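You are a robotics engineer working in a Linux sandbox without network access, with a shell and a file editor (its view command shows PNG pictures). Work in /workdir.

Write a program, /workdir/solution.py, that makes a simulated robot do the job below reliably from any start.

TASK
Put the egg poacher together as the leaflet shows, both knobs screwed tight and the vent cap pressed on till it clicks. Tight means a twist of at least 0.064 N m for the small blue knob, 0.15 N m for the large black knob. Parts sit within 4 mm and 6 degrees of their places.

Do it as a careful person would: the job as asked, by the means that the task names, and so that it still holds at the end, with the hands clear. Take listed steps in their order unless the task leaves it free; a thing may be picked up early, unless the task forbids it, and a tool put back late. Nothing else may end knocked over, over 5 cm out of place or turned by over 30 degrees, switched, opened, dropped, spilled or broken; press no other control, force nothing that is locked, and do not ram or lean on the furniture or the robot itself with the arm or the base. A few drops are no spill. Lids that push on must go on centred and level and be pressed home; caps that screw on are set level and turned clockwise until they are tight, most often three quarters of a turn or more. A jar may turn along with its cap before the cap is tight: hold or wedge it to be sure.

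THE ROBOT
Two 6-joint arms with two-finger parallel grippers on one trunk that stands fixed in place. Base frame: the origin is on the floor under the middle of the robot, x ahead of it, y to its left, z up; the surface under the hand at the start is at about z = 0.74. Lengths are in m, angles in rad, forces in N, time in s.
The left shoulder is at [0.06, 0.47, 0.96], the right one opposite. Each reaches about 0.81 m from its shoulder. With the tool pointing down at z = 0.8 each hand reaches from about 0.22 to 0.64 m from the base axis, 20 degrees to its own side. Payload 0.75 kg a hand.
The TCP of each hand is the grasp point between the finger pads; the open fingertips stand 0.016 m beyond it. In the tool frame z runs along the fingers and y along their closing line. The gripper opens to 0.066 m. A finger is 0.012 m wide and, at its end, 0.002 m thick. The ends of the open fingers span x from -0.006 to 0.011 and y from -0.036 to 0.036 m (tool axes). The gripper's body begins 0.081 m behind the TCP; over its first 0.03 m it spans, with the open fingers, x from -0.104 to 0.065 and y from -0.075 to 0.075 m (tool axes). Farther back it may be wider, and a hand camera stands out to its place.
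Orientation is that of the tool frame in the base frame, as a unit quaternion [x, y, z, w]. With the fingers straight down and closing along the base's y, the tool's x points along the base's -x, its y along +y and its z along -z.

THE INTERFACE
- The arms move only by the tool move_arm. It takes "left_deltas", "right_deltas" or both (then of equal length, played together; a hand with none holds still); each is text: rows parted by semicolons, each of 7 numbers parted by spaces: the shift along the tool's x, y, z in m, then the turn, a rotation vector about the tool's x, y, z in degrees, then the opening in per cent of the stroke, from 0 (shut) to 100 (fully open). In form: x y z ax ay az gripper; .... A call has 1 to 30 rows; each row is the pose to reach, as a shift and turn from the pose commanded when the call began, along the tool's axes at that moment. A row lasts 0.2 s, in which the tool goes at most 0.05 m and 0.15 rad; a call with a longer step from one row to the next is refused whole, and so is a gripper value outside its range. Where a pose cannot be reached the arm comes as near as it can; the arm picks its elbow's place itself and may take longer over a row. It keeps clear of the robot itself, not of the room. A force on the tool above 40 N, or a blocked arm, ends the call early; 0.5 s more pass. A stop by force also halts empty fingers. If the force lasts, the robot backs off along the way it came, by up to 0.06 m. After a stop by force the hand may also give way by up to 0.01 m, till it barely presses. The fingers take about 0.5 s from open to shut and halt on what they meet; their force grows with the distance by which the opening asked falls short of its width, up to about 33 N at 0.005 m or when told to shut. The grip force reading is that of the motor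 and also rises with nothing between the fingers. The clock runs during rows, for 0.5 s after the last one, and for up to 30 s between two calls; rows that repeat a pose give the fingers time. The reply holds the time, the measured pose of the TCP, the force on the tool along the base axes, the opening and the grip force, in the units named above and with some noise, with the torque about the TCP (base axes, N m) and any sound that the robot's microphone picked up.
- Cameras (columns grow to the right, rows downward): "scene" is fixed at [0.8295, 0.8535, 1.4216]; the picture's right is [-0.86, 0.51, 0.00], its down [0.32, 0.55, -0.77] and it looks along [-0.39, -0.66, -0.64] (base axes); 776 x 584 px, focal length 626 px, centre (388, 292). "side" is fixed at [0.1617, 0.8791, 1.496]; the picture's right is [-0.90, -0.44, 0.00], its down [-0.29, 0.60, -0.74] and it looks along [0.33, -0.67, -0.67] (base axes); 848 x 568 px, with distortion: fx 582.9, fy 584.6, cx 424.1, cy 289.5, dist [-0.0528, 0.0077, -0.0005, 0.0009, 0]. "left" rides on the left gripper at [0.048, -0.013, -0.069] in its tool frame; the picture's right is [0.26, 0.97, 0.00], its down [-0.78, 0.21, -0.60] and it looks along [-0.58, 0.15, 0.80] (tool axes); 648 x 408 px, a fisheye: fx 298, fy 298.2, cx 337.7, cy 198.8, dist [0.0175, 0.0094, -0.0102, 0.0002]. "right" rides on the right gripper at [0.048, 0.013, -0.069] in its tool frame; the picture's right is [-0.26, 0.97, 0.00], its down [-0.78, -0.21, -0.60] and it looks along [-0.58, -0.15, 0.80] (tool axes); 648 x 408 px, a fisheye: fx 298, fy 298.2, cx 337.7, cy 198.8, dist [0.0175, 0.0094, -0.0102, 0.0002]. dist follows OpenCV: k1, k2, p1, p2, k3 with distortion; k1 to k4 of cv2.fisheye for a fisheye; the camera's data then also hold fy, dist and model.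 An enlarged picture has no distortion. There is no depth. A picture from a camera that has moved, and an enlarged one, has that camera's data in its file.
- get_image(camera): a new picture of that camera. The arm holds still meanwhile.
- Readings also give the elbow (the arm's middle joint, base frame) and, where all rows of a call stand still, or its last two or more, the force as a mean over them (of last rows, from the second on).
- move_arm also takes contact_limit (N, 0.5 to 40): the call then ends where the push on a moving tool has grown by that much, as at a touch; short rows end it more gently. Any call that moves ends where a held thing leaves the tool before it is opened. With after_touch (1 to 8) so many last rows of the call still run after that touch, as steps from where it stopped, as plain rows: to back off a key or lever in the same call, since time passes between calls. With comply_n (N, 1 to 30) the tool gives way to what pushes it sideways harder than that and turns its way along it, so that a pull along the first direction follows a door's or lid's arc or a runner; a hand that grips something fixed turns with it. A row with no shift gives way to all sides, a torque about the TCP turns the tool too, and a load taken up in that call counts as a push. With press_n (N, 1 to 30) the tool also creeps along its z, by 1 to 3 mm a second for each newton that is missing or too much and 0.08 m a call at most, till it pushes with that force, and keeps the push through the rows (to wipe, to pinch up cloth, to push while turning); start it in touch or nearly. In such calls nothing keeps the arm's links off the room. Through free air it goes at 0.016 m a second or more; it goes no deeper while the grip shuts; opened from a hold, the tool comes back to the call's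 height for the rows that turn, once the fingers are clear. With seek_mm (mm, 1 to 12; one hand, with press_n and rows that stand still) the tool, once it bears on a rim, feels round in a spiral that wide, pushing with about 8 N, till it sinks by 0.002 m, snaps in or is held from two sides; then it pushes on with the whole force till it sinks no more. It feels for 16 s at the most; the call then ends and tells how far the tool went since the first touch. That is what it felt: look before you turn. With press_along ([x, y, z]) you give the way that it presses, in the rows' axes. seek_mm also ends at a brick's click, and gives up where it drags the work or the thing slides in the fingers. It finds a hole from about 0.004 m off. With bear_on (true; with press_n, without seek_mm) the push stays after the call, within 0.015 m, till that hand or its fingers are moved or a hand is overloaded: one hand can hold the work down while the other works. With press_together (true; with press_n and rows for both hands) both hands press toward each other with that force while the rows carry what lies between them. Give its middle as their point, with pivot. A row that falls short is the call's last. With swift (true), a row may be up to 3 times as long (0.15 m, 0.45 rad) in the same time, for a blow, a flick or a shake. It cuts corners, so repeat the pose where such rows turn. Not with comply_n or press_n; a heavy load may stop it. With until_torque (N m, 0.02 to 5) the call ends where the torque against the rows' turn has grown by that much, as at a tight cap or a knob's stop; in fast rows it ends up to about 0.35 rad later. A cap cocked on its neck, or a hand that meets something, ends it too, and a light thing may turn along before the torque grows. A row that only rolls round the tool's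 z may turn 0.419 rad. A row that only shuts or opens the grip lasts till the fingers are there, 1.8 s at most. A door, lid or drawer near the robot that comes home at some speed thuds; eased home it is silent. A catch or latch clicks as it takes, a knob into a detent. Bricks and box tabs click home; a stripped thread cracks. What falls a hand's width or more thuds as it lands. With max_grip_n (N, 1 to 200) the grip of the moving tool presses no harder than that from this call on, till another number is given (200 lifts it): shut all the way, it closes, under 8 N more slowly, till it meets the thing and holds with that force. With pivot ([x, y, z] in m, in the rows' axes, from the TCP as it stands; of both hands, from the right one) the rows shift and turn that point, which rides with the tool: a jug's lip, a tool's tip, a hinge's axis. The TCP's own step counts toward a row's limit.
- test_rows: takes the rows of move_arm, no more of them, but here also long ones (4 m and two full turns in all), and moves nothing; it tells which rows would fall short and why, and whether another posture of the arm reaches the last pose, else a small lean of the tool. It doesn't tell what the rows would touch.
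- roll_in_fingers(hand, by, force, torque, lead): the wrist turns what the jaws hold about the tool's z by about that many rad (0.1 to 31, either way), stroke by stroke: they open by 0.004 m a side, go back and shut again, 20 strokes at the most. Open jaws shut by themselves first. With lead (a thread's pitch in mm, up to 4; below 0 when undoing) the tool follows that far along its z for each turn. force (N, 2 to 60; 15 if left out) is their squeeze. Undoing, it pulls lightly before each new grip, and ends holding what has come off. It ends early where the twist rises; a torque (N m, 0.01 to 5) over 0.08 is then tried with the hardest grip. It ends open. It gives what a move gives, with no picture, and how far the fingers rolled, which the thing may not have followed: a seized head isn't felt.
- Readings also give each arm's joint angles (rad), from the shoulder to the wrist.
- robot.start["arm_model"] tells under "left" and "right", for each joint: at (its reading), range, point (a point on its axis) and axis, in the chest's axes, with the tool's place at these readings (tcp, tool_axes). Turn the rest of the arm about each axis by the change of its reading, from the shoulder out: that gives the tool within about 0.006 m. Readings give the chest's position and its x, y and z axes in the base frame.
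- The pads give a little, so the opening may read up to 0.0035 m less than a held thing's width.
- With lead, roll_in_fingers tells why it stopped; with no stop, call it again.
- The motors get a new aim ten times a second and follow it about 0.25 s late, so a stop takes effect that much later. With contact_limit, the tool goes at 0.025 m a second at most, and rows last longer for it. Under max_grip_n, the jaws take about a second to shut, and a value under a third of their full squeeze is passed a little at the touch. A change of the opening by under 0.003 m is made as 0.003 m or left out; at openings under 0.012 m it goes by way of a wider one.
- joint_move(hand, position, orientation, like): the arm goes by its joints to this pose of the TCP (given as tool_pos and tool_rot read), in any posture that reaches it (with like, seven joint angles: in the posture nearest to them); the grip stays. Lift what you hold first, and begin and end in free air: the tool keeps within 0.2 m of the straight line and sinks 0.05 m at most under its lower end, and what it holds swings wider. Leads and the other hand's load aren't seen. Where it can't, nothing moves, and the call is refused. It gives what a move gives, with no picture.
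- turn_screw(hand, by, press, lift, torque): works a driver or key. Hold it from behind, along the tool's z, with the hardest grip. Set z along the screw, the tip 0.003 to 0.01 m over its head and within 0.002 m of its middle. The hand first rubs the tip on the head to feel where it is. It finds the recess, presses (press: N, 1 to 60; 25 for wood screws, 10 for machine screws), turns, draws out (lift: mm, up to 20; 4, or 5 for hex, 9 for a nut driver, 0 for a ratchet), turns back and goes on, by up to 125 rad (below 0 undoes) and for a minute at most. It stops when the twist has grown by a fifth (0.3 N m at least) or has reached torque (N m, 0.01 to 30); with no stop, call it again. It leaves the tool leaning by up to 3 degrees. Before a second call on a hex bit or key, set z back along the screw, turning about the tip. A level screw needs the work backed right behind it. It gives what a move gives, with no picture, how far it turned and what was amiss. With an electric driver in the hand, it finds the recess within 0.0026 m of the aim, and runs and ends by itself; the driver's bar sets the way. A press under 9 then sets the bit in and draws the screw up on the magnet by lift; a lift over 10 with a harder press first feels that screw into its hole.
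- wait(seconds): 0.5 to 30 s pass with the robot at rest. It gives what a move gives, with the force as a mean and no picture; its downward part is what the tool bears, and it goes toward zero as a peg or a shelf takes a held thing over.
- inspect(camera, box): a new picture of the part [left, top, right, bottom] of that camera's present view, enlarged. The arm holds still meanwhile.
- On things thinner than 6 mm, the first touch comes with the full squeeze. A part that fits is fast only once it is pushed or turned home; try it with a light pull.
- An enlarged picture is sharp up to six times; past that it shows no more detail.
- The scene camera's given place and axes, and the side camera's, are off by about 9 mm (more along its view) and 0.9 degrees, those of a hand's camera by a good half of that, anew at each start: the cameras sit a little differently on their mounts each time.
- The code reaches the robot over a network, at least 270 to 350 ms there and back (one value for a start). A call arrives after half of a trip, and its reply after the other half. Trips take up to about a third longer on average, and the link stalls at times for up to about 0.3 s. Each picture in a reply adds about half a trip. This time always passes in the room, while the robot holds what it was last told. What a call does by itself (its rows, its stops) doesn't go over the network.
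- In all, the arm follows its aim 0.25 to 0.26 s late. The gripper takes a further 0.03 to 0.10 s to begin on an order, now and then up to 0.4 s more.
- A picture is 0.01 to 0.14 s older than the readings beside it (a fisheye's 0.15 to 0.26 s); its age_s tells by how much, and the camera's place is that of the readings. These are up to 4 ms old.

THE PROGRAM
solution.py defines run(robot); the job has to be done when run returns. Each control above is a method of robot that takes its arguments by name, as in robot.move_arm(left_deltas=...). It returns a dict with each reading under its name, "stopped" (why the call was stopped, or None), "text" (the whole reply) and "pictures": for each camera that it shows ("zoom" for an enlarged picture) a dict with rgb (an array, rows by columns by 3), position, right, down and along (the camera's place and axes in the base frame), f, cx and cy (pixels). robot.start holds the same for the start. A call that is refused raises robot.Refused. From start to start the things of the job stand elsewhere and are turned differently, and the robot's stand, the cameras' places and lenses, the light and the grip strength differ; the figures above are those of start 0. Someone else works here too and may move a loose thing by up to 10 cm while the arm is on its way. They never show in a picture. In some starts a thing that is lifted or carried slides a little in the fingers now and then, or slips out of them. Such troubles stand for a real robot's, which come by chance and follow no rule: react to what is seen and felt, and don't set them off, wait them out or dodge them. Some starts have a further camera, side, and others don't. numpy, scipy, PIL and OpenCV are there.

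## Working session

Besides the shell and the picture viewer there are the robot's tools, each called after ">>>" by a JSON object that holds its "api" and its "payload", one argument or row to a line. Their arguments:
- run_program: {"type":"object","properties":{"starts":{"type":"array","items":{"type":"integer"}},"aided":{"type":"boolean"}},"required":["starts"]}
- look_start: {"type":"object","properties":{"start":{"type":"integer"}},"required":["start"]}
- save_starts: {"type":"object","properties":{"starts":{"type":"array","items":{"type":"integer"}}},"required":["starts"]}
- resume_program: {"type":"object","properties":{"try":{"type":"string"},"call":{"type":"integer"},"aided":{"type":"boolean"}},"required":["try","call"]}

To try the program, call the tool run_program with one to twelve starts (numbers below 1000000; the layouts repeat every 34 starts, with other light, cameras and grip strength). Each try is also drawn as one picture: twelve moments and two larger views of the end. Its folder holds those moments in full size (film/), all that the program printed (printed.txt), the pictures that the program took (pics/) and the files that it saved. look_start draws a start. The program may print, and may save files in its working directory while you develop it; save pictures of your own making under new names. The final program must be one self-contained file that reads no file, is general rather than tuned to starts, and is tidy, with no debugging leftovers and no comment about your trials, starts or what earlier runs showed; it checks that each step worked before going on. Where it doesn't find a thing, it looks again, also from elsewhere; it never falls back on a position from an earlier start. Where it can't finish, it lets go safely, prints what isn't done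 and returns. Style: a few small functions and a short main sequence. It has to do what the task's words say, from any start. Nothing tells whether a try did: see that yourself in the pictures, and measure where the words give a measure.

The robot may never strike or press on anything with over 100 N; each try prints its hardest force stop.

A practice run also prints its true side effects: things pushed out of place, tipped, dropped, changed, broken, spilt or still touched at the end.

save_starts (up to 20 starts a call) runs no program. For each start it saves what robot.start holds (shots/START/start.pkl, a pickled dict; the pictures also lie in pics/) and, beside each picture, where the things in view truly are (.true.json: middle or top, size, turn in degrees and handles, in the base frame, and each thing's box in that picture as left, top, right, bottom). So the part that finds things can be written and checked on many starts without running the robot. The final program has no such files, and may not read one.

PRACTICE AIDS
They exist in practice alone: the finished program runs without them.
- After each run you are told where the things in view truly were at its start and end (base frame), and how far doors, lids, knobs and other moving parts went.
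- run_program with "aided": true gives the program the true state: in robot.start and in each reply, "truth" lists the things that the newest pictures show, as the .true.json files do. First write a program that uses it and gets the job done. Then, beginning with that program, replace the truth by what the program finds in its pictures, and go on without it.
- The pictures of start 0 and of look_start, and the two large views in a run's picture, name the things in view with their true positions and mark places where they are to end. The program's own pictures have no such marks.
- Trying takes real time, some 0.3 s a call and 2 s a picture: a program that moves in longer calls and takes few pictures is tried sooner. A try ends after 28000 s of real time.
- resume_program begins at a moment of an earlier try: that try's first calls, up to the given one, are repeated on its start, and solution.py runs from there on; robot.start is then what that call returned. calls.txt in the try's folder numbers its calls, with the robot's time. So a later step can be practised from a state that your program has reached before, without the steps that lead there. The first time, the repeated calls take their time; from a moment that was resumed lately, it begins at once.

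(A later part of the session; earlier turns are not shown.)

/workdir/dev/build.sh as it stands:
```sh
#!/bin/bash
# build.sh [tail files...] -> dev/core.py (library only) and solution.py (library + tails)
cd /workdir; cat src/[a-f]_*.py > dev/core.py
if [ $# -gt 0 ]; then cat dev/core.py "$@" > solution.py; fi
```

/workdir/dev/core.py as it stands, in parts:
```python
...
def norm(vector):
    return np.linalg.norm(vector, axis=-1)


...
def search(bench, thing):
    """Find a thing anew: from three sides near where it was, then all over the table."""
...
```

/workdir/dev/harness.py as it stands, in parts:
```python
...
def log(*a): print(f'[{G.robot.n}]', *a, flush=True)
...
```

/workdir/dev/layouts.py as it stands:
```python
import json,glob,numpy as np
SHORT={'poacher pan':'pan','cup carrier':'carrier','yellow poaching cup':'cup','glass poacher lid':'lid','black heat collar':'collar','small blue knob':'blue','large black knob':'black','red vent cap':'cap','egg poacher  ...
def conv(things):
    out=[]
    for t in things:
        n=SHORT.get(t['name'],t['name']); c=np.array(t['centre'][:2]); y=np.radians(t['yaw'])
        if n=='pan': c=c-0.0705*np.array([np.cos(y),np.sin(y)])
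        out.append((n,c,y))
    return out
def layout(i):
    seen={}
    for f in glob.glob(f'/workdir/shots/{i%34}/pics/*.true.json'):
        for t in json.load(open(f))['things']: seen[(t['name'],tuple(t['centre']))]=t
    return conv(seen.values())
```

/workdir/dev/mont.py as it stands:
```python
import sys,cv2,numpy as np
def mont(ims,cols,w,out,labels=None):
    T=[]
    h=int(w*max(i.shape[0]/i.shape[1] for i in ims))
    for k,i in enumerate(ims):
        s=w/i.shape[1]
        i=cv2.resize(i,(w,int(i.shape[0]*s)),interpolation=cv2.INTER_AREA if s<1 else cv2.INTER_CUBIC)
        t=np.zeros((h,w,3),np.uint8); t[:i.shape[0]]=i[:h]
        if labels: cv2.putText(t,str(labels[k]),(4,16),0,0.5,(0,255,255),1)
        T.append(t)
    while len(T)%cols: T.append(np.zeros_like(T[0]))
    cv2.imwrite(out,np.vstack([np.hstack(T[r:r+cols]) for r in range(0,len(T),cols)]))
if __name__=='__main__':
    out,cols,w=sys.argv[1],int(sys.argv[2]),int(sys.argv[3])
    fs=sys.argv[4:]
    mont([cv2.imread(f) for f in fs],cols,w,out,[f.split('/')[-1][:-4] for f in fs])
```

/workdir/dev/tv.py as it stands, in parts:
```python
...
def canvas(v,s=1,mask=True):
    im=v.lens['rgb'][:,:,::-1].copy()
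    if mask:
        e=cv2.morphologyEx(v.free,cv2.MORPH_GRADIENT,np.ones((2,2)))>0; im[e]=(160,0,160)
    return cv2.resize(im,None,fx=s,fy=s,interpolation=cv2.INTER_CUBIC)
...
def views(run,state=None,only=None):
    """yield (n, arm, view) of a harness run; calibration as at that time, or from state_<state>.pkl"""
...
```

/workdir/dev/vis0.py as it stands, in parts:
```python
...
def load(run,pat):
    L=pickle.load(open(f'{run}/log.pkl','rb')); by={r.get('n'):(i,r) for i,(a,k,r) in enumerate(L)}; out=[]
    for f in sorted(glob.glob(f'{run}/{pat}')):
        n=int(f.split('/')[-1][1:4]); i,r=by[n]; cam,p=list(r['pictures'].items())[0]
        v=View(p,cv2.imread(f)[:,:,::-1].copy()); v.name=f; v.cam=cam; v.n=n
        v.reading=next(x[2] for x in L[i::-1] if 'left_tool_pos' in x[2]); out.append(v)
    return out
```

View /workdir/runs/017_start10/film.png

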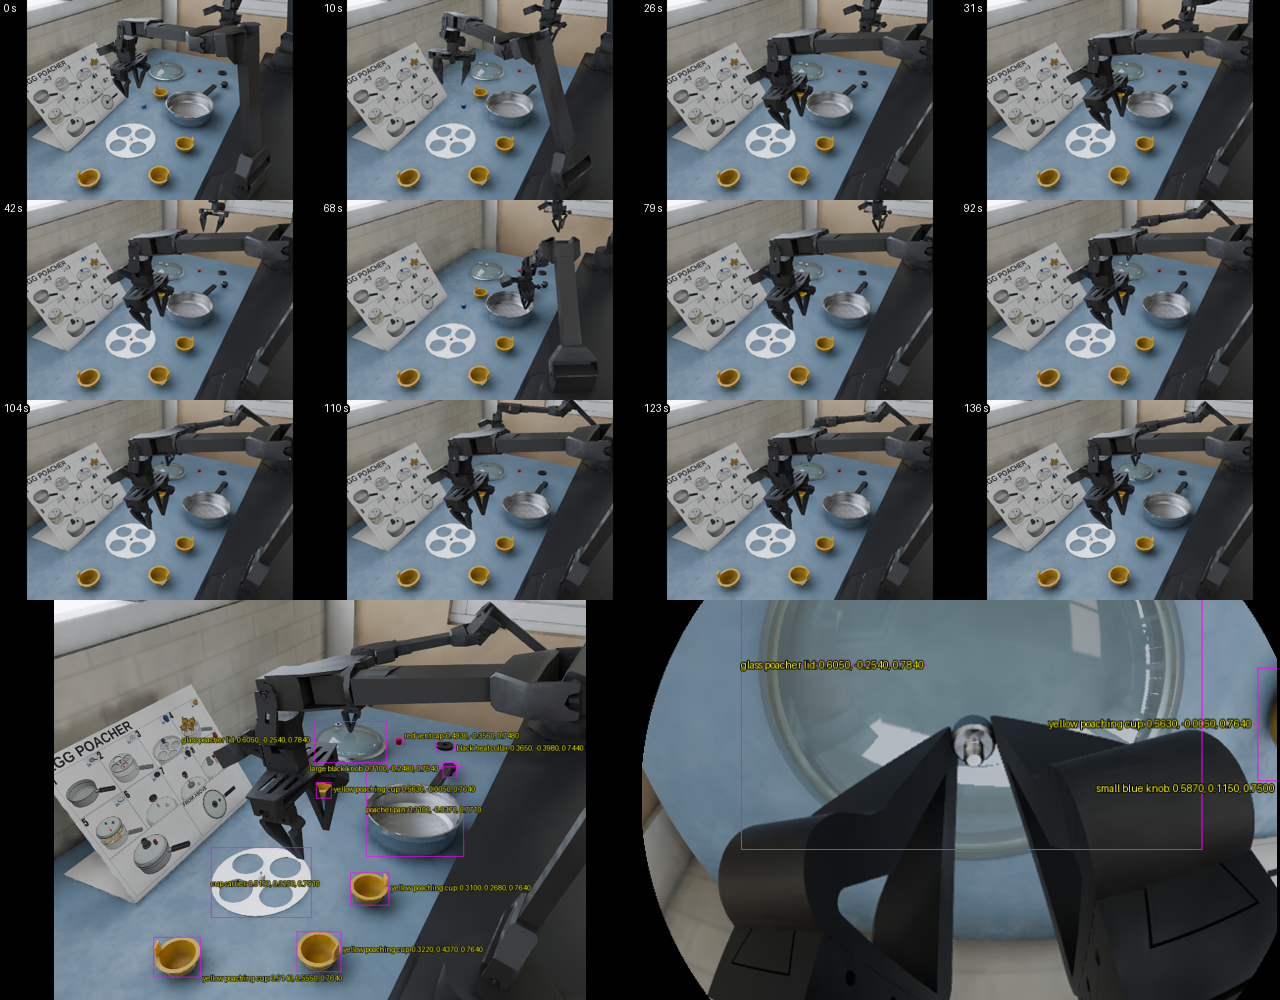

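```bash
cd /workdir; cat > /tmp/b.py <<'E'
import pickle,sys,numpy as np
np.set_printoptions(precision=3,suppress=True,linewidth=200)
run,a,b,h=sys.argv[1],int(sys.argv[2]),int(sys.argv[3]),sys.argv[4]
L=pickle.load(open(f'/workdir/runs/{run}/log.pkl','rb'))
for name,k,r in L:
    if name=='move_arm' and a<=r.get('n',-1)<=b:
        rows=k.get(h+'_deltas','').split(';')
        print(r['n'],len(rows),{x:y for x,y in k.items() if 'deltas' not in x},'last',rows[-1],'\n   q',np.array(r[h+'_joint angles']),'F',np.array(r[h+'_force']),'t',r['time_s'])
E
python3 /tmp/b.py 017_start10 49 78 right; python3 dev/layouts.py 2>/dev/null | head; python3 - <<'E'
import sys; sys.path.insert(0,'/workdir/dev')
from layouts import layout
import numpy as np
for i in range(34):
    L=layout(i); o=[]
    for n,c,y in L:
        if n in('lid','carrier','pan'):
            o.append('%s (%.2f,%.2f) dL %.2f dR %.2f y%4.0f'%(n,c[0],c[1],np.hypot(c[0]-.06,c[1]-.47),np.hypot(c[0]-.06,c[1]+.47),np.degrees(y)))
    print(i,' | '.join(sorted(o)))
E
```

```text
50 4 {} last -0.00216 -0.00004 0.01037 -0.00848 0.35220 -0.29464 51.51515 
   q [ 0.347  1.056  0.     0.689 -0.009  1.148 -0.061] F [-16.   -5.2   0.3] t 96.3
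51 4 {} last -0.00164 0.00357 0.00807 -0.03886 -0.83652 0.06593 51.51515 
   q [ 0.347  1.084  0.     0.663 -0.007  1.147 -0.061] F [-14.2  -5.6   0.9] t 98.0
52 4 {} last 0.00226 0.00074 -0.00008 -0.04826 0.66322 0.09812 51.51515 
   q [ 0.347  1.079  0.     0.675 -0.007  1.133 -0.059] F [-3.  -2.7  4.1] t 99.7
53 4 {} last -0.00790 -0.00028 -0.01775 0.07206 -1.35990 0.02589 51.51515 
   q [ 0.349  1.079  0.     0.675 -0.012  1.141 -0.052] F [ 7.1  2.4 -1.7] t 101.4
54 1 {} last 0.00000 0.00000 0.00000 0.00000 0.00000 0.00000 0.00000 
   q [ 0.349  1.077  0.     0.675 -0.009  1.143 -0.052] F [11.3  3.   0.6] t 102.7
55 2 {} last -0.00474 -0.00082 -0.01993 0.01862 0.08239 0.05275 0.00000 
   q [ 0.349  1.079  0.     0.663 -0.007  1.192 -0.052] F [ 0.1  0.  -4.4] t 104.0
57 18 {'swift': True} last 0.17159 0.39250 -0.14678 16.13411 0.09623 67.24337 0.00000 
   q [ 0.353  1.035  0.     0.384 -0.009  1.484 -0.031] F [-3.1 -0.9  1.2] t 106.7
58 3 {'swift': True} last -0.00976 -0.00083 -0.05957 0.11333 -3.64878 0.04543 0.00000 
   q [ 0.353  0.984  0.     0.393 -0.007  1.513 -0.033] F [-1.   0.9 -4. ] t 108.2
59 3 {'swift': True} last 0.06251 -0.00235 0.01995 -0.72166 16.56961 -0.93920 100.00000 
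   q [ 0.346  0.939  0.     0.548 -0.007  1.665 -0.059] F [12.8  4.2  1.3] t 109.7
61 12 {'swift': True} last 0.16652 0.39678 0.01641 1.11755 1.80554 6.95611 100.00000 
   q [ 1.129  0.761  0.     0.906 -0.017  1.51   0.846] F [ -4.9 -12.   -2. ] t 113.7
63 9 {'swift': True} last -0.02675 -0.02064 -0.00020 -0.85714 -0.28385 -99.54631 100.00000 
   q [ 1.068  0.784  0.     0.866 -0.007  1.527 -0.944] F [-3.  -4.6 -0.3] t 116.9
65 11 {'swift': True} last 0.38017 -0.17226 0.00114 9.51329 -9.52908 92.02569 100.00000 
   q [ 0.347  1.018  0.     0.412  0.002  1.518 -0.065] F [-4.5 -1.3  1.6] t 120.8
67 3 {} last 0.01351 0.00388 0.06803 0.34259 0.98059 0.11732 100.00000 
   q [ 0.349  1.019  0.     0.641 -0.005  1.311 -0.054] F [-1.7 -1.5  1.6] t 123.1
69 3 {} last -0.00427 -0.00249 0.02096 -0.16602 -0.79940 -0.30616 51.51515 
   q [ 0.349  1.082  0.     0.595 -0.002  1.29  -0.054] F [-15.   -4.8   0.7] t 125.2
71 4 {} last -0.00036 -0.00067 0.01075 0.02027 -0.16545 -0.50004 51.51515 
   q [ 0.349  1.107  0.     0.579 -0.003  1.276 -0.061] F [-13.8  -5.1   1.5] t 127.5
72 4 {} last 0.00006 -0.00027 0.00807 0.00262 0.03055 -0.10251 51.51515 
   q [ 0.347  1.131  0.     0.56   0.     1.272 -0.07 ] F [-14.2  -5.6   2. ] t 129.1
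73 1 {} last 0.00000 0.00000 0.00000 0.00000 0.00000 0.00000 0.00000 
   q [ 0.347  1.141  0.     0.539 -0.002  1.283 -0.072] F [-10.5  -3.3   1.7] t 130.4
74 2 {} last -0.01031 -0.00078 -0.03761 0.09313 -1.29304 0.02258 0.00000 
   q [ 0.347  1.145  0.     0.513 -0.003  1.332 -0.072] F [ 1.1  1.6 -7.2] t 131.7
76 18 {'swift': True} last 0.17622 0.39507 -0.12263 11.00626 2.04394 68.04781 0.00000 
   q [ 0.347  1.129  0.     0.464 -0.003  1.496 -0.066] F [-6.1 -1.8 -3.3] t 134.2
77 5 {} last 0.05647 0.08931 -0.03375 -0.32389 -7.84941 -8.91481 0.00000 
   q [ 0.375  1.004  0.     0.757 -0.007  1.34  -0.068] F [-14.9  -4.7  -3.8] t 135.9
0 carrier (0.52,0.28) dL 0.50 dR 0.88 y -72 | lid (0.52,-0.23) dL 0.84 dR 0.52 y-130 | pan (0.51,-0.01) dL 0.66 dR 0.65 y -44
1 carrier (0.52,0.33) dL 0.48 dR 0.92 y -70 | lid (0.53,-0.15) dL 0.78 dR 0.57 y-116 | pan (0.50,0.05) dL 0.61 dR 0.68 y -29
2 carrier (0.51,0.18) dL 0.54 dR 0.79 y -83 | lid (0.50,-0.27) dL 0.86 dR 0.49 y-134 | pan (0.57,-0.07) dL 0.74 dR 0.65 y -34
3 carrier (0.55,0.25) dL 0.54 dR 0.87 y -83 | lid (0.52,-0.27) dL 0.87 dR 0.50 y-130 | pan (0.52,-0.02) dL 0.67 dR 0.64 y -34
4 carrier (0.45,0.18) dL 0.48 dR 0.76 y-101 | lid (0.57,-0.31) dL 0.93 dR 0.53 y-112 | pan (0.52,-0.07) dL 0.71 dR 0.61 y -34
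5 carrier (0.48,0.11) dL 0.56 dR 0.72 y -89 | lid (0.52,-0.41) dL 0.99 dR 0.46 y-140 | pan (0.52,-0.12) dL 0.75 dR 0.58 y -34
6 carrier (0.42,0.25) dL 0.42 dR 0.80 y -65 | lid (0.55,-0.28) dL 0.90 dR 0.53 y-128 | pan (0.50,-0.02) dL 0.66 dR 0.62 y -33
7 carrier (0.52,0.12) dL 0.57 dR 0.75 y -70 | lid (0.58,-0.37) dL 0.99 dR 0.53 y-125 | pan (0.52,-0.13) dL 0.76 dR 0.57 y -37
8 carrier (0.47,0.25) dL 0.47 dR 0.83 y -41 | lid (0.52,-0.27) dL 0.87 dR 0.50 y-130 | pan (0.52,-0.02) dL 0.67 dR 0.64 y -34
9 carrier (0.56,0.23) dL 0.56 dR 0.86 y -70 | lid (0.56,-0.26) dL 0.89 dR 0.54 y-127 | pan (0.49,-0.06) dL 0.68 dR 0.60 y -24
10 carrier (0.52,0.33) dL 0.48 dR 0.92 y -70 | lid (0.66,-0.25) dL 0.94 dR 0.64 y -23 | pan (0.38,0.06) dL 0.52 dR 0.62 y -99
11 carrier (0.57,0.24) dL 0.56 dR 0.87 y -74 | lid (0.59,-0.27) dL 0.91 dR 0.57 y-138 | pan (0.51,-0.08) dL 0.71 dR 0.60 y -28
12 carrier (0.52,0.23) dL 0.52 dR 0.83 y -70 | lid (0.57,-0.26) dL 0.89 dR 0.56 y-148 | pan (0.51,-0.04) dL 0.68 dR 0.62 y -38
13 carrier (0.50,0.22) dL 0.51 dR 0.82 y -67 | lid (0.54,-0.27) dL 0.88 dR 0.52 y-139 | pan (0.52,-0.02) dL 0.67 dR 0.64 y -34
14 carrier (0.37,0.19) dL 0.42 dR 0.73 y-180 | lid (0.58,-0.35) dL 0.97 dR 0.54 y-110 | pan (0.52,-0.12) dL 0.75 dR 0.58 y -34
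15 carrier (0.43,0.18) dL 0.47 dR 0.75 y -48 | lid (0.51,-0.32) dL 0.90 dR 0.47 y-133 | pan (0.52,-0.02) dL 0.67 dR 0.64 y -34
16 carrier (0.54,0.13) dL 0.59 dR 0.76 y -71 | lid (0.50,-0.33) dL 0.91 dR 0.46 y-116 | pan (0.43,-0.13) dL 0.71 dR 0.50 y -35
17 carrier (0.56,0.28) dL 0.54 dR 0.90 y -70 | lid (0.48,-0.22) dL 0.81 dR 0.49 y-121 | pan (0.54,0.01) dL 0.66 dR 0.68 y -39
18 carrier (0.52,0.22) dL 0.53 dR 0.83 y -66 | lid (0.55,-0.26) dL 0.88 dR 0.53 y-129 | pan (0.52,-0.02) dL 0.67 dR 0.64 y -34
19 carrier (0.32,0.35) dL 0.28 dR 0.86 y-102 | lid (0.56,-0.16) dL 0.81 dR 0.59 y-125 | pan (0.50,0.07) dL 0.59 dR 0.70 y -32
20 carrier (0.48,0.32) dL 0.45 dR 0.89 y -82 | lid (0.53,-0.17) dL 0.79 dR 0.55 y-132 | pan (0.48,0.03) dL 0.61 dR 0.65 y -43
21 carrier (0.52,0.03) dL 0.64 dR 0.67 y -70 | lid (0.52,-0.45) dL 1.03 dR 0.46 y-150 | pan (0.50,-0.24) dL 0.83 dR 0.50 y -32
22 carrier (0.52,0.33) dL 0.48 dR 0.92 y -70 | lid (0.53,-0.15) dL 0.78 dR 0.57 y-138 | pan (0.44,0.07) dL 0.55 dR 0.66 y -41
23 carrier (0.57,0.08) dL 0.65 dR 0.75 y -73 | lid (0.66,-0.42) dL 1.08 dR 0.60 y-141 | pan (0.57,-0.18) dL 0.83 dR 0.59 y -40
24 carrier (0.52,0.23) dL 0.52 dR 0.83 y -70 | lid (0.45,-0.25) dL 0.81 dR 0.45 y-112 | pan (0.50,-0.04) dL 0.67 dR 0.61 y -30
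25 carrier (0.44,0.21) dL 0.46 dR 0.78 y -88 | lid (0.61,-0.29) dL 0.93 dR 0.58 y-112 | pan (0.52,-0.02) dL 0.67 dR 0.64 y -34
26 carrier (0.53,0.12) dL 0.58 dR 0.75 y -71 | lid (0.41,-0.29) dL 0.84 dR 0.40 y-130 | pan (0.52,-0.12) dL 0.75 dR 0.58 y -34
27 carrier (0.51,0.13) dL 0.57 dR 0.75 y -70 | lid (0.48,-0.36) dL 0.94 dR 0.44 y-122 | pan (0.52,-0.16) dL 0.78 dR 0.55 y -27
28 carrier (0.45,0.26) dL 0.44 dR 0.83 y -78 | lid (0.45,-0.28) dL 0.84 dR 0.44 y-133 | pan (0.52,-0.02) dL 0.67 dR 0.64 y -34
29 carrier (0.41,0.18) dL 0.45 dR 0.74 y -53 | lid (0.53,-0.36) dL 0.96 dR 0.48 y-118 | pan (0.52,-0.12) dL 0.75 dR 0.58 y -34
30 carrier (0.44,0.15) dL 0.50 dR 0.73 y -60 | lid (0.54,-0.38) dL 0.98 dR 0.49 y-120 | pan (0.52,-0.12) dL 0.75 dR 0.58 y -34
31 carrier (0.55,0.20) dL 0.56 dR 0.83 y -78 | lid (0.61,-0.27) dL 0.92 dR 0.59 y-145 | pan (0.57,-0.07) dL 0.74 dR 0.65 y -34
32 carrier (0.52,0.33) dL 0.48 dR 0.92 y -70 | lid (0.47,-0.16) dL 0.75 dR 0.51 y-131 | pan (0.52,0.08) dL 0.60 dR 0.72 y -34
33 carrier (0.53,0.23) dL 0.53 dR 0.84 y -71 | lid (0.55,-0.28) dL 0.90 dR 0.53 y-134 | pan (0.49,-0.06) dL 0.68 dR 0.59 y -26
```

```bash
cd /workdir; for s in 27 23; do echo == $s; cut -c1-150 runs/017_start$s/printed.txt | sed -n '/checkpoint dragged/,$p' | grep -v "slack 5 True\|slack 2 True\|checkpoint" | head -75; done
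```

```text
== 27
[84]  sight l pan slack 50 True m 0.89 s 0.60 err [5.6 1.3 1.6] yaw 0 votes 0.81
[86]  sight l pan slack 50 True m 0.81 s 0.60 err [4.2 3.  1. ] yaw -0 votes 0.89
[88]  sight l carrier slack 130 True m 0.75 s 0.77 err [ 4.8  3.8 -0.6] yaw -0 
[98]  load l carrier open 15.0 m 0.51 s 0.46 change [ 0.8  0.7  0.1  0.2  0.1 -0. ] err [ 5.   3.7 -0.5] yaw -0
[98] PICKED left carrier lean 1
[100]  load l carrier open 15.0 m 0.58 s 0.47 change [ 0.4  0.3 -0.   0.2 -0.2  0.2] err [6.7 3.7 2.3] yaw -0
[105]  load l carrier open 15.0 m 0.55 s 0.47 change [-0.1 -0.3  0.1 -0.3  0.1  0.2] err [5.8 3.5 1.6] yaw -0
[107] OFFERED carrier believed [-0.5  0.3 18.5] TRUE off seat [-1.3 -1.2 17.8] tilt 1 yaw 0
[110]  lowered believed [ 0.5 -0.3  0.9] TRUE off seat [-0.3 -2.2 -0.2] tilt 0 yaw 1 F [ 3.7 -6.1  2.6]
[114]  sight l carrier slack 3 True m 0.58 s 0.76 err [6.1 3.3 0.7] yaw -0 
[114] INSTALLED carrier TRUE off seat [-0.3 -2.2 -0.2] tilt 0 yaw 1 t 193
[116]  sight l cup slack 130 True m 0.87 s 1.00 err [4.4 5.  0.3] yaw -1 votes 0.00
[125]  load l cup open 2.7 m 0.71 s 0.58 change [ 0.1  0.2 -0.5 -0.2  1.2  0. ] err [3.8 5.2 0.4] yaw -1
[125] PICKED left cup lean 1
[127]  load l cup open 2.7 m 0.87 s 0.58 change [-0.2  0.2  0.3 -0.3 -0.8  0. ] err [4.  2.7 0.1] yaw -1
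[127]  sight l carrier slack 3 True m 0.57 s 0.47 err [4.3 2.7 1.2] yaw -1 
[129]  load l cup open 2.7 m 0.90 s 0.58 change [-0.1 -0.   0.   0.1 -0.5  0. ] err [4.7 1.9 0.6] yaw -1
[129]  sight l carrier slack 3 True m 0.55 s 0.50 err [4.3 2.4 1.3] yaw -1 
[133] OFFERED cup believed [-1.9 -0.5 27.6] TRUE off seat [-1.6 -2.6 28.2] tilt 1 yaw 0
[137]  lowered believed [ 0.3  0.5 -0.4] TRUE off seat [ 0.4 -1.6  1.2] tilt 0 yaw 0 F [1.9 2.1 7.7]
[141]  sight l cup slack 3 True m 0.87 s 0.96 err [4.6 2.7 0.1] yaw -1 votes 0.00
[141] INSTALLED cup TRUE off seat [ 0.4 -1.6  1.2] tilt 0 yaw 0 t 234
[143]  sight l cup slack 130 True m 0.89 s 1.00 err [ 2.2  3.5 -1.1] yaw -0 votes 0.44
[154]  load l cup open 2.7 m 0.94 s 0.58 change [0.4 0.2 0.2 0.4 0.3 0. ] err [ 1.6  3.3 -1.9] yaw -0
[154] PICKED left cup lean 1
[156]  load l cup open 2.7 m 0.76 s 0.58 change [-0.   0.   0.2 -0.1 -0.1  0. ] err [4.6 3.3 0.6] yaw -0
[156]  sight l carrier slack 3 True m 0.41 s 0.47 err [3.1 2.7 0.5] yaw -0 
[161]  load l cup open 2.7 m 0.79 s 0.58 change [ 0.2  0.   0.1 -0.2  0.3  0. ] err [4.1 3.3 1.2] yaw -0
[161]  sight l carrier slack 3 True m 0.43 s 0.48 err [3.2 2.8 0.9] yaw -0 
[165] OFFERED cup believed [ 0.2  0.2 25.8] TRUE off seat [-2.6 -1.4 25.2] tilt 1 yaw 0
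[169]  lowered believed [0.4 1.3 1.2] TRUE off seat [-1.6 -0.4  1.2] tilt 1 yaw 0 F [-6.3  7.8  4.2]
[173]  sight l cup slack 3 True m 0.83 s 1.00 err [4.6 3.3 0.1] yaw 132 votes 0.07
[173] INSTALLED cup TRUE off seat [-1.6 -0.4  1.2] tilt 0 yaw 0 t 282
[175]  sight l cup slack 130 True m 0.82 s 1.00 err [6.1 3.6 3.4] yaw 1 votes 1.86
[187]  load l cup open 2.7 m 0.92 s 0.69 change [ 0.6 -0.9  0.4 -0.   0.2 -0. ] err [ 5.3  3.9 -1.3] yaw 1
[187] PICKED left cup lean 0
[189]  load l cup open 2.7 m 0.62 s 0.69 change [-0.4 -0.3  0.4  0.6 -0.4  0. ] err [5.3 3.3 2.1] yaw 0 TILT 2
[189]  sight l carrier slack 3 False m 0.52 s 0.16 err [4.2 2.8 0.9] yaw -0 
Trying again, as the carrier is not where it was.
[189] TROUBLE at persist>install>offer>sight_base>must_see
[191]  load l cup open 2.7 m 0.94 s 0.69 change [ 0.3  0.1 -0.2 -0.2  0.4 -0. ] err [ 4.6  2.9 -1.5] yaw -0
[199]  sight l cup slack 130 True m 0.84 s 1.00 err [ 3.2  4.6 -0.7] yaw 2 votes 0.33
[201]  sight l cup slack 130 True m 0.83 s 1.00 err [ 4.   4.4 -1.2] yaw 3 votes 0.33
[213]  load l cup open 2.7 m 0.91 s 0.67 change [ 0.  -0.1  1.4 -0.4  0.4  0. ] err [ 4.1  3.9 -1. ] yaw -0
[213] PICKED left cup lean 0
[215]  load l cup open 2.7 m 0.63 s 0.67 change [-0.6 -0.1  0.4  0.4 -0.9  0. ] err [5.  3.4 1.7] yaw -1 TILT 2
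[215]  sight l carrier slack 3 False m 0.27 s 0.18 err [4.2 2.8 0.9] yaw -0 
Trying again, as the carrier is not where it was.
[215] TROUBLE at persist>install>offer>sight_base>must_see
[215] GAVE UP a pose is out of the left arm's reach
Trying again, as a pose is out of the left arm's reach.
[215] TROUBLE at persist>install>fetch>set_aside>pick>travel>move
[215] GAVE UP a pose is out of the left arm's reach
Trying again, as a pose is out of the left arm's reach.
[215] TROUBLE at persist>install>fetch>pick>use>travel>move
[215] GAVE UP a pose is out of the left arm's reach
== 23
[100]  sight l pan slack 50 True m 0.72 s 0.68 err [-4.3  0.4  1.2] yaw 93 votes 0.38
[102]  sight l pan slack 50 True m 0.83 s 0.66 err [-4.7  0.6  0.9] yaw 130 votes 0.44
[104]  sight l carrier slack 130 False m 0.05 s 0.77 err [-5.   2.   0.2] yaw 0 
Trying again, as the carrier is not where it was.
[104] TROUBLE at persist>install>fetch>pick>must_see
[107]  sight l carrier slack 130 True m 0.67 s 0.91 err [-1.7  0.2  0.3] yaw 0 
[109]  sight l pan slack 50 True m 0.71 s 0.67 err [-4.3  0.8  0.8] yaw 130 votes 0.44
[111]  sight l pan slack 50 True m 0.87 s 0.68 err [-4.8  1.1  0.5] yaw 130 votes 0.86
[113]  sight l carrier slack 130 True m 0.61 s 0.78 err [-3.4  1.3 -1. ] yaw 0 
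[124]  load l carrier open 15.1 m 0.55 s 0.54 change [ 1.2 -0.5  0.1  1.2  0.8  0.3] err [-5.   2.1  0. ] yaw -0
[124] PICKED left carrier lean 3
[126]  load l carrier open 15.1 m 0.47 s 0.54 change [-0.2 -0.1  3.8 -0.8 -0.  -0.4] err [-4.7  2.6  1.4] yaw 0 TILT 2
[131]  load l carrier open 15.1 m 0.49 s 0.56 change [-0.   0.8  0.   0.4 -0.1  0.5] err [-5.1  2.4  0.8] yaw 0
[132] OFFERED carrier believed [-0.9  0.  19.3] TRUE off seat [-1.6 -1.2 18.8] tilt 1 yaw 40
[135]   ! the left tool went since the first touch: [-0.001, 0.002, -0.0105] stopped in row 3 (left hand): it sank and bears again, or is held from tw
[135]  seek 5 8 believed [-0.1  0.5 -0.4] TRUE off seat [ 0.4 -0.2 -0.2] tilt 0 yaw 40 F [-0.7  1.3  8.4] the left tool went since the first touch: [-
[135]  lowered believed [-0.1  0.5 -0.4] TRUE off seat [ 0.4 -0.2 -0.2] tilt 0 yaw 40 F [-0.7  1.3  8.4]
[139]  sight l carrier slack 3 True m 0.48 s 0.83 err [-4.5  2.6  0.6] yaw 0 
[139] INSTALLED carrier TRUE off seat [ 0.4 -0.2 -0.2] tilt 0 yaw 40 t 238
Trying again, as no grip reaches the cup.
[139] TROUBLE at persist>install>fetch>set_aside>pick
[142]  sight l cup slack 130 False m 0.48 s 1.00 err [-4.   0.   0.5] yaw -1 votes 0.00
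[144]  sight l cup slack 130 False m 0.45 s 0.42 err [-4.   0.   0.5] yaw -1 votes 0.00
[146]  sight l cup slack 130 False m 0.46 s 0.27 err [-4.   0.   0.5] yaw -1 votes 0.00
[175] GAVE UP the cup is nowhere in sight
[178]  sight l cup slack 130 True m 0.85 s 1.00 err [-7.5  2.7 -1.1] yaw 3 votes 0.11
[187]  load l cup open 2.9 m 0.84 s 0.67 change [ 0.6  0.  -0.4 -0.6  0.2 -0. ] err [-7.2  3.6 -1.6] yaw 0
[187] PICKED left cup lean 1
[189]  load l cup open 2.9 m 0.86 s 0.67 change [ 0.2  0.1  0.3 -0.3  0.2  0. ] err [-3.9  2.4 -0.3] yaw 0
[189]  sight l carrier slack 3 True m 0.57 s 0.51 err [-5.   2.2  0.6] yaw -0 
[193]  load l cup open 2.9 m 0.85 s 0.67 change [-0.2  0.   0.1 -0.  -0.4  0. ] err [-5.3  2.2  0.4] yaw 0
[193]  sight l carrier slack 3 True m 0.60 s 0.58 err [-5.4  2.2  0.9] yaw -0 
[196] OFFERED cup believed [ 0.2 -0.1 29.2] TRUE off seat [-0.8  0.  30.2] tilt 1 yaw 0
[200]  lowered believed [-0.2  0.2 -0.4] TRUE off seat [ 0.2 -1.   1.2] tilt 1 yaw 0 F [ 0.9 -1.3  4.3]
[204]  sight l cup slack 3 True m 0.78 s 1.00 err [-4.8  1.6  1. ] yaw -0 votes 0.00
[204] INSTALLED cup TRUE off seat [0.2 0.  0.2] tilt 0 yaw 0 t 340
[206]  sight l cup slack 130 True m 0.90 s 1.00 err [-7.1  3.  -0.2] yaw 0 votes 0.00
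[217]  load l cup open 2.9 m 0.91 s 0.69 change [-2.3 -0.3  0.2 -0.1  0.1  0. ] err [-6.3  3.  -0.2] yaw 0
[217] PICKED left cup lean 0
[219]  load l cup open 2.9 m 0.89 s 0.69 change [-0.2 -0.1  0.1  0.3 -0.3 -0. ] err [-5.5  2.4  0.6] yaw -0
[219]  sight l carrier slack 3 True m 0.61 s 0.35 err [-5.9  1.9  0.5] yaw 1 
[224]  load l cup open 2.9 m 0.83 s 0.71 change [-0.  -0.1  0.2  0.1  0.   0. ] err [-6.3  2.9 -0.4] yaw 0
[224]  sight l carrier slack 3 True m 0.62 s 0.34 err [-5.9  2.   0.9] yaw 1 
[228] OFFERED cup believed [-1.5 -0.5 28.5] TRUE off seat [-2.  -0.2 29.2] tilt 1 yaw 1
[232]  lowered believed [-0.2  0.9  0.1] TRUE off seat [-0.3  0.1  1.2] tilt 1 yaw 0 F [-1.9  2.6  5.4]
[236]  sight l cup slack 3 True m 0.86 s 0.94 err [-5.2  2.6  0.3] yaw -0 votes 0.00
[236] INSTALLED cup TRUE off seat [-0.3  0.1  0.2] tilt 0 yaw 0 t 387
[238]  sight l cup slack 130 True m 0.84 s 1.00 err [-5.8  2.8 -1. ] yaw -4 votes 0.50
[247]  load l cup open 2.9 m 0.94 s 0.71 change [ 2.4 -0.7  0.   0.8 -0.5  0.2] err [-5.2  2.8 -0.5] yaw 0
[247] PICKED left cup lean 12
[249]  load l cup open 2.9 m 0.79 s 0.71 change [ 0.3  0.2 -0.2 -0.3  0.7 -0. ] err [-3.1  1.1  1.7] yaw -0 TILT 2
[249]  sight l carrier slack 3 True m 0.52 s 0.21 err [-3.7  0.3  0.9] yaw -2 
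Trying again, as a pose is out of the left arm's reach.
[249] TROUBLE at persist>install>offer>settle>trim
[251]  load l cup open 2.9 m 0.93 s 0.71 change [-0.1 -0.2 -0.1  0.2 -0.4  0. ] err [-7.5  1.8 -1.4] yaw -0
[259]  sight l cup slack 130 True m 0.80 s 1.00 err [-7.9  3.7 -1.1] yaw -0 votes 0.03
[261]  sight l cup slack 130 True m 0.87 s 1.00 err [-7.6  3.4 -0.7] yaw -0 votes 0.03
[270]  load l cup open 2.9 m 0.52 s 0.69 change [ 0.5 -3.   2.   2.8  0.9  0. ] err [-8.9  1.1  1.6] yaw 0 TILT 2
[270] PICKED left cup lean 1
[272]  load l cup open 2.9 m 0.47 s 0.67 change [-1.7  1.   0.4 -0.7 -2.8 -0. ] err [-2.9  0.8  4.6] yaw 0
[272]  sight l carrier slack 3 True m 0.49 s 0.37 err [-4.5  1.5  1.1] yaw -0 
[277]  load l cup open 2.9 m 0.55 s 0.69 change [ 0.7 -0.1  0.4 -0.4  1.5  0. ] err [-4.9 -0.1  3.8] yaw -0 TILT 3
[277]  sight l carrier slack 3 True m 0.49 s 0.37 err [-5.   1.6  0.9] yaw -0 
[281] OFFERED cup believed [ 0.5 -0.6 30.4] TRUE off seat [-0.9  1.3 27.2] tilt 2 yaw 0
[284]   ! the left tool went since the first touch: [0.004, -0.0032, -0.0026]
[284]  seek 5 8 believed [ 7.2 -7.3 -0.7] TRUE off seat [-0.2 -1.   0.2] tilt 0 yaw 1 F [ 0.7 -1.2  9.5] the left tool went since the first touch: [0.
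[284]  lowered believed [ 7.2 -7.3 -0.7] TRUE off seat [-0.2 -1.   0.2] tilt 0 yaw 1 F [ 0.7 -1.2  9.5]
[288]  sight l cup slack 3 True m 0.65 s 1.00 err [-4.7  2.3 -0.5] yaw 4 votes 0.02
Trying again, as the cup doesn't sit in its place.
[288] TROUBLE at persist>install>check_seated
[292]  sight r cup slack 130 True m 0.56 s 1.00 err [ 4.   2.9 -2. ] yaw 4 votes 0.00
[292] GAVE UP the cup could not be handled
[294]  sight r blue knob slack 130 False m 0.46 s 1.00 err [ 4.  -0.1  0.8] 
Trying again, as the blue knob is not where it was.
[294] TROUBLE at persist>install>fetch>pick>must_see
```

```bash
cd /workdir; cat > /tmp/jump.py <<'E'
import pickle,sys,glob,numpy as np
np.set_printoptions(precision=0,suppress=True,linewidth=200)
for run in sorted(sum((glob.glob(f'/workdir/runs/{a}_*') for a in sys.argv[1:]),[])):
    try: L=pickle.load(open(run+'/log.pkl','rb'))
    except: continue
    last={}; hands=None
    for name,k,r in L:
        if 'left_tool_pos' in r: hands=np.array([r['left_tool_pos'],r['right_tool_pos']])
        T=r.get('truth') or []
        if isinstance(T,dict): T=T['things']
        for t in T:
            if 'cup' in t['name'] and 'carrier' not in t['name']: continue
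            c=np.array(t['centre']); n=t['name']
            if n in last and np.linalg.norm(c-last[n][0])>0.01:
                d=min(np.linalg.norm(hands-c,axis=1).min(),np.linalg.norm(last[n][1]-last[n][0],axis=1).min())
                if d>0.12 and 'pan' not in n or d>0.2: print(run[-12:],r.get('n'),n,last[n][0]*1000,c*1000,'yaw',last[n][2],t['yaw'],'d %.2f'%d)
            last[n]=(c,hands,t['yaw'])
E
python3 /tmp/jump.py 017 010 009; grep -h "sound\|thud\|click\|heard" runs/017_*/printed.txt | cut -c1-200 | head; grep -h " load " runs/017_*/printed.txt | python3 -c "
import sys,re
for l in sys.stdin:
    m=re.search(r'change \[(.*?)\]',l); v=[float(x) for x in m.group(1).split()]
    if max(map(abs,v[:3]))>2.5 or max(map(abs,v[3:]))>4.5: print(l.strip()[:150])"
```

```text
[76]  load l carrier open 15.1 m 0.46 s 0.44 change [ 0.3  0.2  3.1  0.4 -0.1 -3.1] err [-2.7 -3.6 -0.3] yaw -0
[75]  load r lid open 13.5 m 0.35 s 0.35 change [-2.8 -0.2  0.2 -0.3 -2.7  0. ] err [ 8.5 -0.7  1. ] yaw 0
[126]  load l carrier open 15.1 m 0.47 s 0.54 change [-0.2 -0.1  3.8 -0.8 -0.  -0.4] err [-4.7  2.6  1.4] yaw 0 TILT 2
[270]  load l cup open 2.9 m 0.52 s 0.69 change [ 0.5 -3.   2.   2.8  0.9  0. ] err [-8.9  1.1  1.6] yaw 0 TILT 2
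[248]  load l cup open 2.7 m 0.43 s 0.60 change [-3.1 -1.1  1.2  2.1  1.2 -0.1] err [9.6 3.5 6.4] yaw -0 TILT 30
[250]  load l cup open 2.7 m 0.38 s 0.62 change [ 2.3 -4.2  1.   4.5  1.5 -0.9] err [-2.9  4.4  7.9] yaw -1 TILT 7
[274]  load l cup open 2.7 m 0.88 s 0.58 change [ 2.6  1.  -0.5 -0.1 -0.1  0. ] err [2.3 2.8 0.8] yaw 1
[197]  load l cup open 2.7 m 0.88 s 0.58 change [-2.6  0.8 -0.4 -0.3  0.4  0. ] err [-4.3 -0.7 -0.5] yaw -0
[255]  load l cup open 2.7 m 0.64 s 0.65 change [-0.1  3.1  1.5 -5.4  1.6 -1.7] err [-8.1 -2.4  5.7] yaw 0 TILT 2
```

```bash
cd /workdir; grep -l "TILT 30" runs/017_*/printed.txt; cut -c1-150 runs/017_start5/printed.txt | sed -n '/^\[23[0-9]\]/,/OFFERED blue/p' | head -30; python3 /tmp/b.py 017_start27 212 216 left | cut -c1-150; cd runs; python3 ../dev/mont.py /tmp/m.png 3 430 017_start23/i0104.png 017_start23/i0142.png 017_start23/i0144.png 017_start23/i0100.png 017_start23/i0102.png 017_start23/i0294.png 017_start32/i0045.png 017_start32/i0041.png 017_start32/i0043.png 017_start0/i0045.png 017_start0/i0047.png 017_start0/i0050.png
```

```text
runs/017_start30/printed.txt
[232]  sight l cup slack 130 True m 0.84 s 1.00 err [-3.8  0.1 -0.4] yaw -1 votes 0.31
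[232] GAVE UP the cup could not be handled
[234]  sight l cup slack 130 True m 0.88 s 1.00 err [-4.2 -1.8  0.3] yaw 172 votes 0.12
[236]  sight l cup slack 5 True m 0.82 s 0.94 err [-4.2 -2.1  0.3] yaw -1 votes 0.26
Trying again, as a pose is out of the left arm's reach.
[236] TROUBLE at persist>install>fetch>set_aside>pick>move
[239]  sight l cup slack 130 True m 0.59 s 1.00 err [-4.8 -0.5  1.7] yaw -0 votes 0.28
[241]  sight l cup slack 130 True m 0.93 s 1.00 err [-4.5 -2.5  0.7] yaw -0 votes 0.28
[243]  sight l cup slack 5 True m 0.88 s 0.98 err [-4.6 -2.8  0.7] yaw -0 votes 0.28
[245]  sight l cup slack 2 True m 0.84 s 0.79 err [-4.4 -2.6  0.5] yaw -0 votes 0.28
[253]  load l cup open 2.7 m 0.84 s 0.65 change [-1.2  0.5  0.5 -0.7  0.3 -0.3] err [ 2.4 -0.9  1.9] yaw 0 TILT 17
[253] PICKED left cup lean 24
[255]  load l cup open 2.7 m 0.64 s 0.65 change [-0.1  3.1  1.5 -5.4  1.6 -1.7] err [-8.1 -2.4  5.7] yaw 0 TILT 2
[255]  sight l carrier slack 3 False m 0.72 s 0.16 err [-5.1 -0.7  1.2] yaw -1 
Trying again, as the carrier is not where it was.
[255] TROUBLE at persist>install>offer>sight_base>must_see
[257]  load l cup open 2.7 m 0.65 s 0.65 change [-0.2 -0.7  0.8  1.5 -0.3  0.4] err [-5.6 -1.7  2. ] yaw 0 TILT 6
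[265]  sight l cup slack 130 True m 0.91 s 1.00 err [-3.5 -1.2  0.1] yaw 2 votes 0.01
[265] GAVE UP the cup could not be handled
[267]  sight l blue knob slack 130 True m 0.63 s 1.00 err [-3.1 -1.2  0.7] 
[269]  sight l blue knob slack 5 True m 0.47 s 1.00 err [-4.1 -1.1  1.5] 
[271]  sight l blue knob slack 2 True m 0.37 s 1.00 err [-3.8 -1.8  0.3] 
[276]  load l blue knob open 22.4 m 0.37 s 0.75 change [ 0.2 -0.7 -0.4  0.   0.6 -0. ] err [-4.2 -1.2  0.2]
[276] PICKED left blue knob lean 0
[278]  load l blue knob open 22.4 m 0.48 s 0.75 change [ 0.9 -0.1  0.9  0.3  0.6 -0. ] err [-4.2 -2.1  3. ]
[278]  sight l carrier slack 3 True m 0.54 s 0.28 err [-5.4 -1.5  1.1] yaw -0 
[283]  load l blue knob open 22.4 m 0.52 s 0.75 change [-0.2  0.1  0.4 -0.4  0.2  0. ] err [-5.1 -2.1  2.6] TILT 2
[283]  sight l carrier slack 3 True m 0.59 s 0.25 err [-5.2 -1.6  1.5] yaw -0 
[286] OFFERED blue knob believed [-0.7 -0.5 11. ] TRUE off seat [-1.  -1.  10.2] tilt 2
212 2 {} last -0.00191 0.00014 -0.02378 -0.21563 -0.37639 0.10767 0.00000 
   q [ 0.134  0.815  0.     1.134  0.056  1.211 -0.628] F [ 0.3  0.  -4.5] t 348.0
214 24 {'swift': True} last 0.00368 -0.52134 -0.03033 -5.15538 1.41196 -148.69440 0.00000 
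   q [1.183 0.569 0.    1.33  0.023 1.244 3.028] F [-0.3 -1.4  3. ] t 354.1
```

View /tmp/m.png

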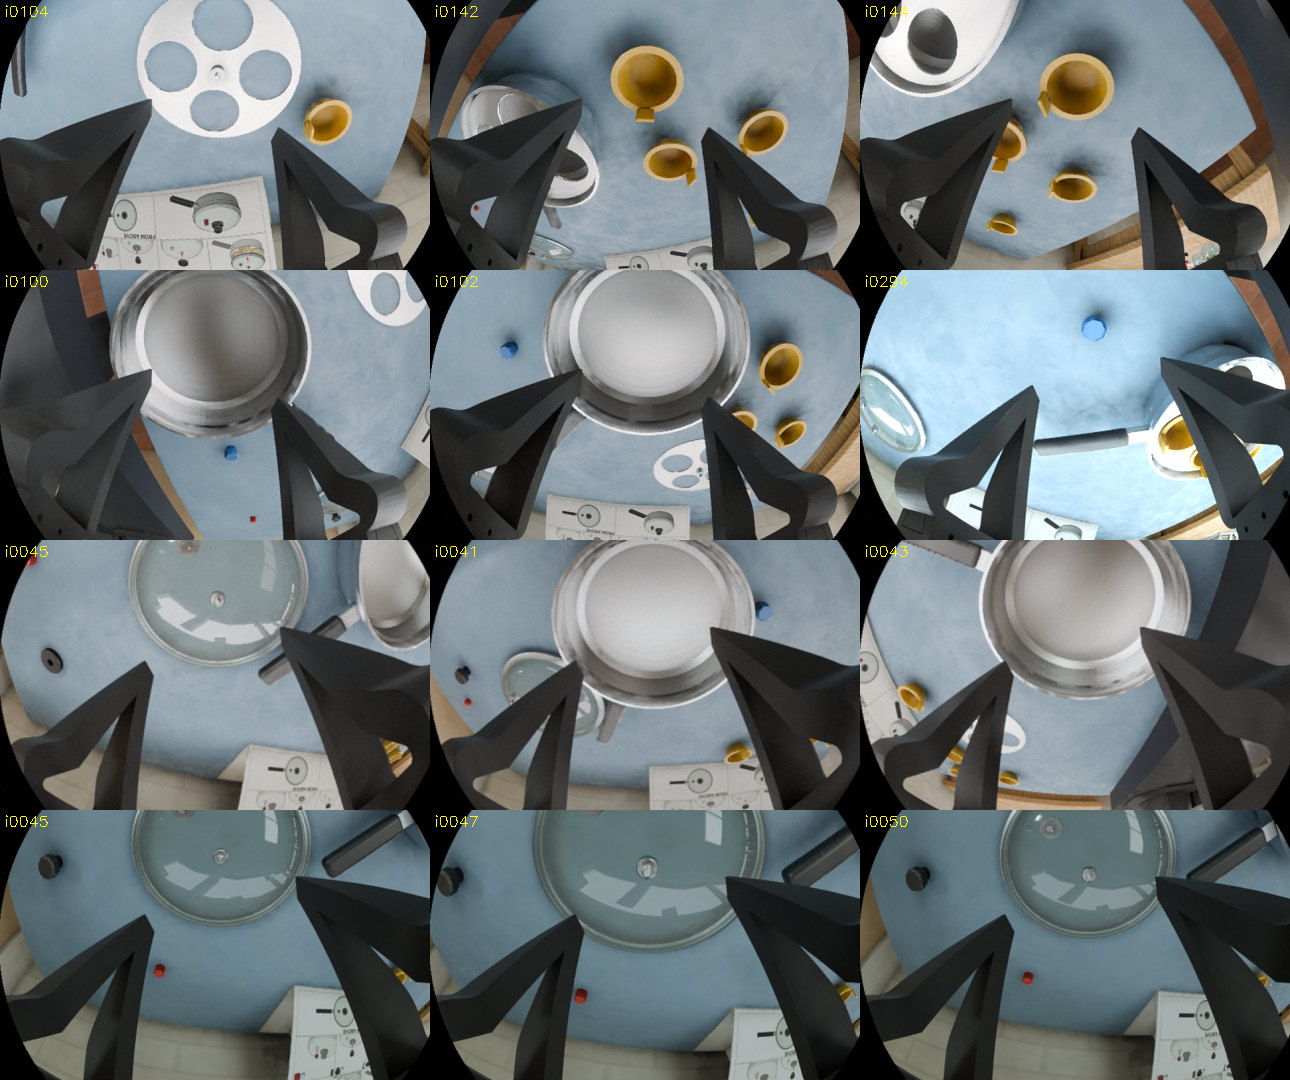

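```bash
cd /workdir; export OMP_NUM_THREADS=1; bash dev/build.sh; cat > /tmp/c.py <<'E'
import sys; sys.path.insert(0,'/workdir/dev')
from tv import *
ims=[];lab=[]
for s,ns in ((30,(248,250)),(5,(253,255)),(23,(270,272)),(1,(150,152,154))):
    L=pickle.load(open(f'runs/017_start{s}/log.pkl','rb'))
    for n,a,v in views(f'runs/017_start{s}',only=ns):
        im=canvas(v,1,False); ims.append(im); lab.append(f'{s}:{n}')
mont(ims,3,430,'/tmp/m.png',lab)
E
python3 /tmp/c.py; ls runs/006_start8/z*.png | head -20
```

```text
runs/006_start8/z003_scene_pan.png
runs/006_start8/z004_scene_carrier.png
runs/006_start8/z005_scene_cup.png
runs/006_start8/z006_scene_lid.png
runs/006_start8/z007_scene_collar.png
runs/006_start8/z008_scene_blue.png
runs/006_start8/z009_scene_black.png
runs/006_start8/z010_scene_cap.png
runs/006_start8/z011_side_pan.png
runs/006_start8/z012_side_carrier.png
runs/006_start8/z013_side_cup.png
runs/006_start8/z014_side_lid.png
runs/006_start8/z015_side_collar.png
runs/006_start8/z016_side_blue.png
runs/006_start8/z017_side_black.png
runs/006_start8/z018_side_cap.png
```

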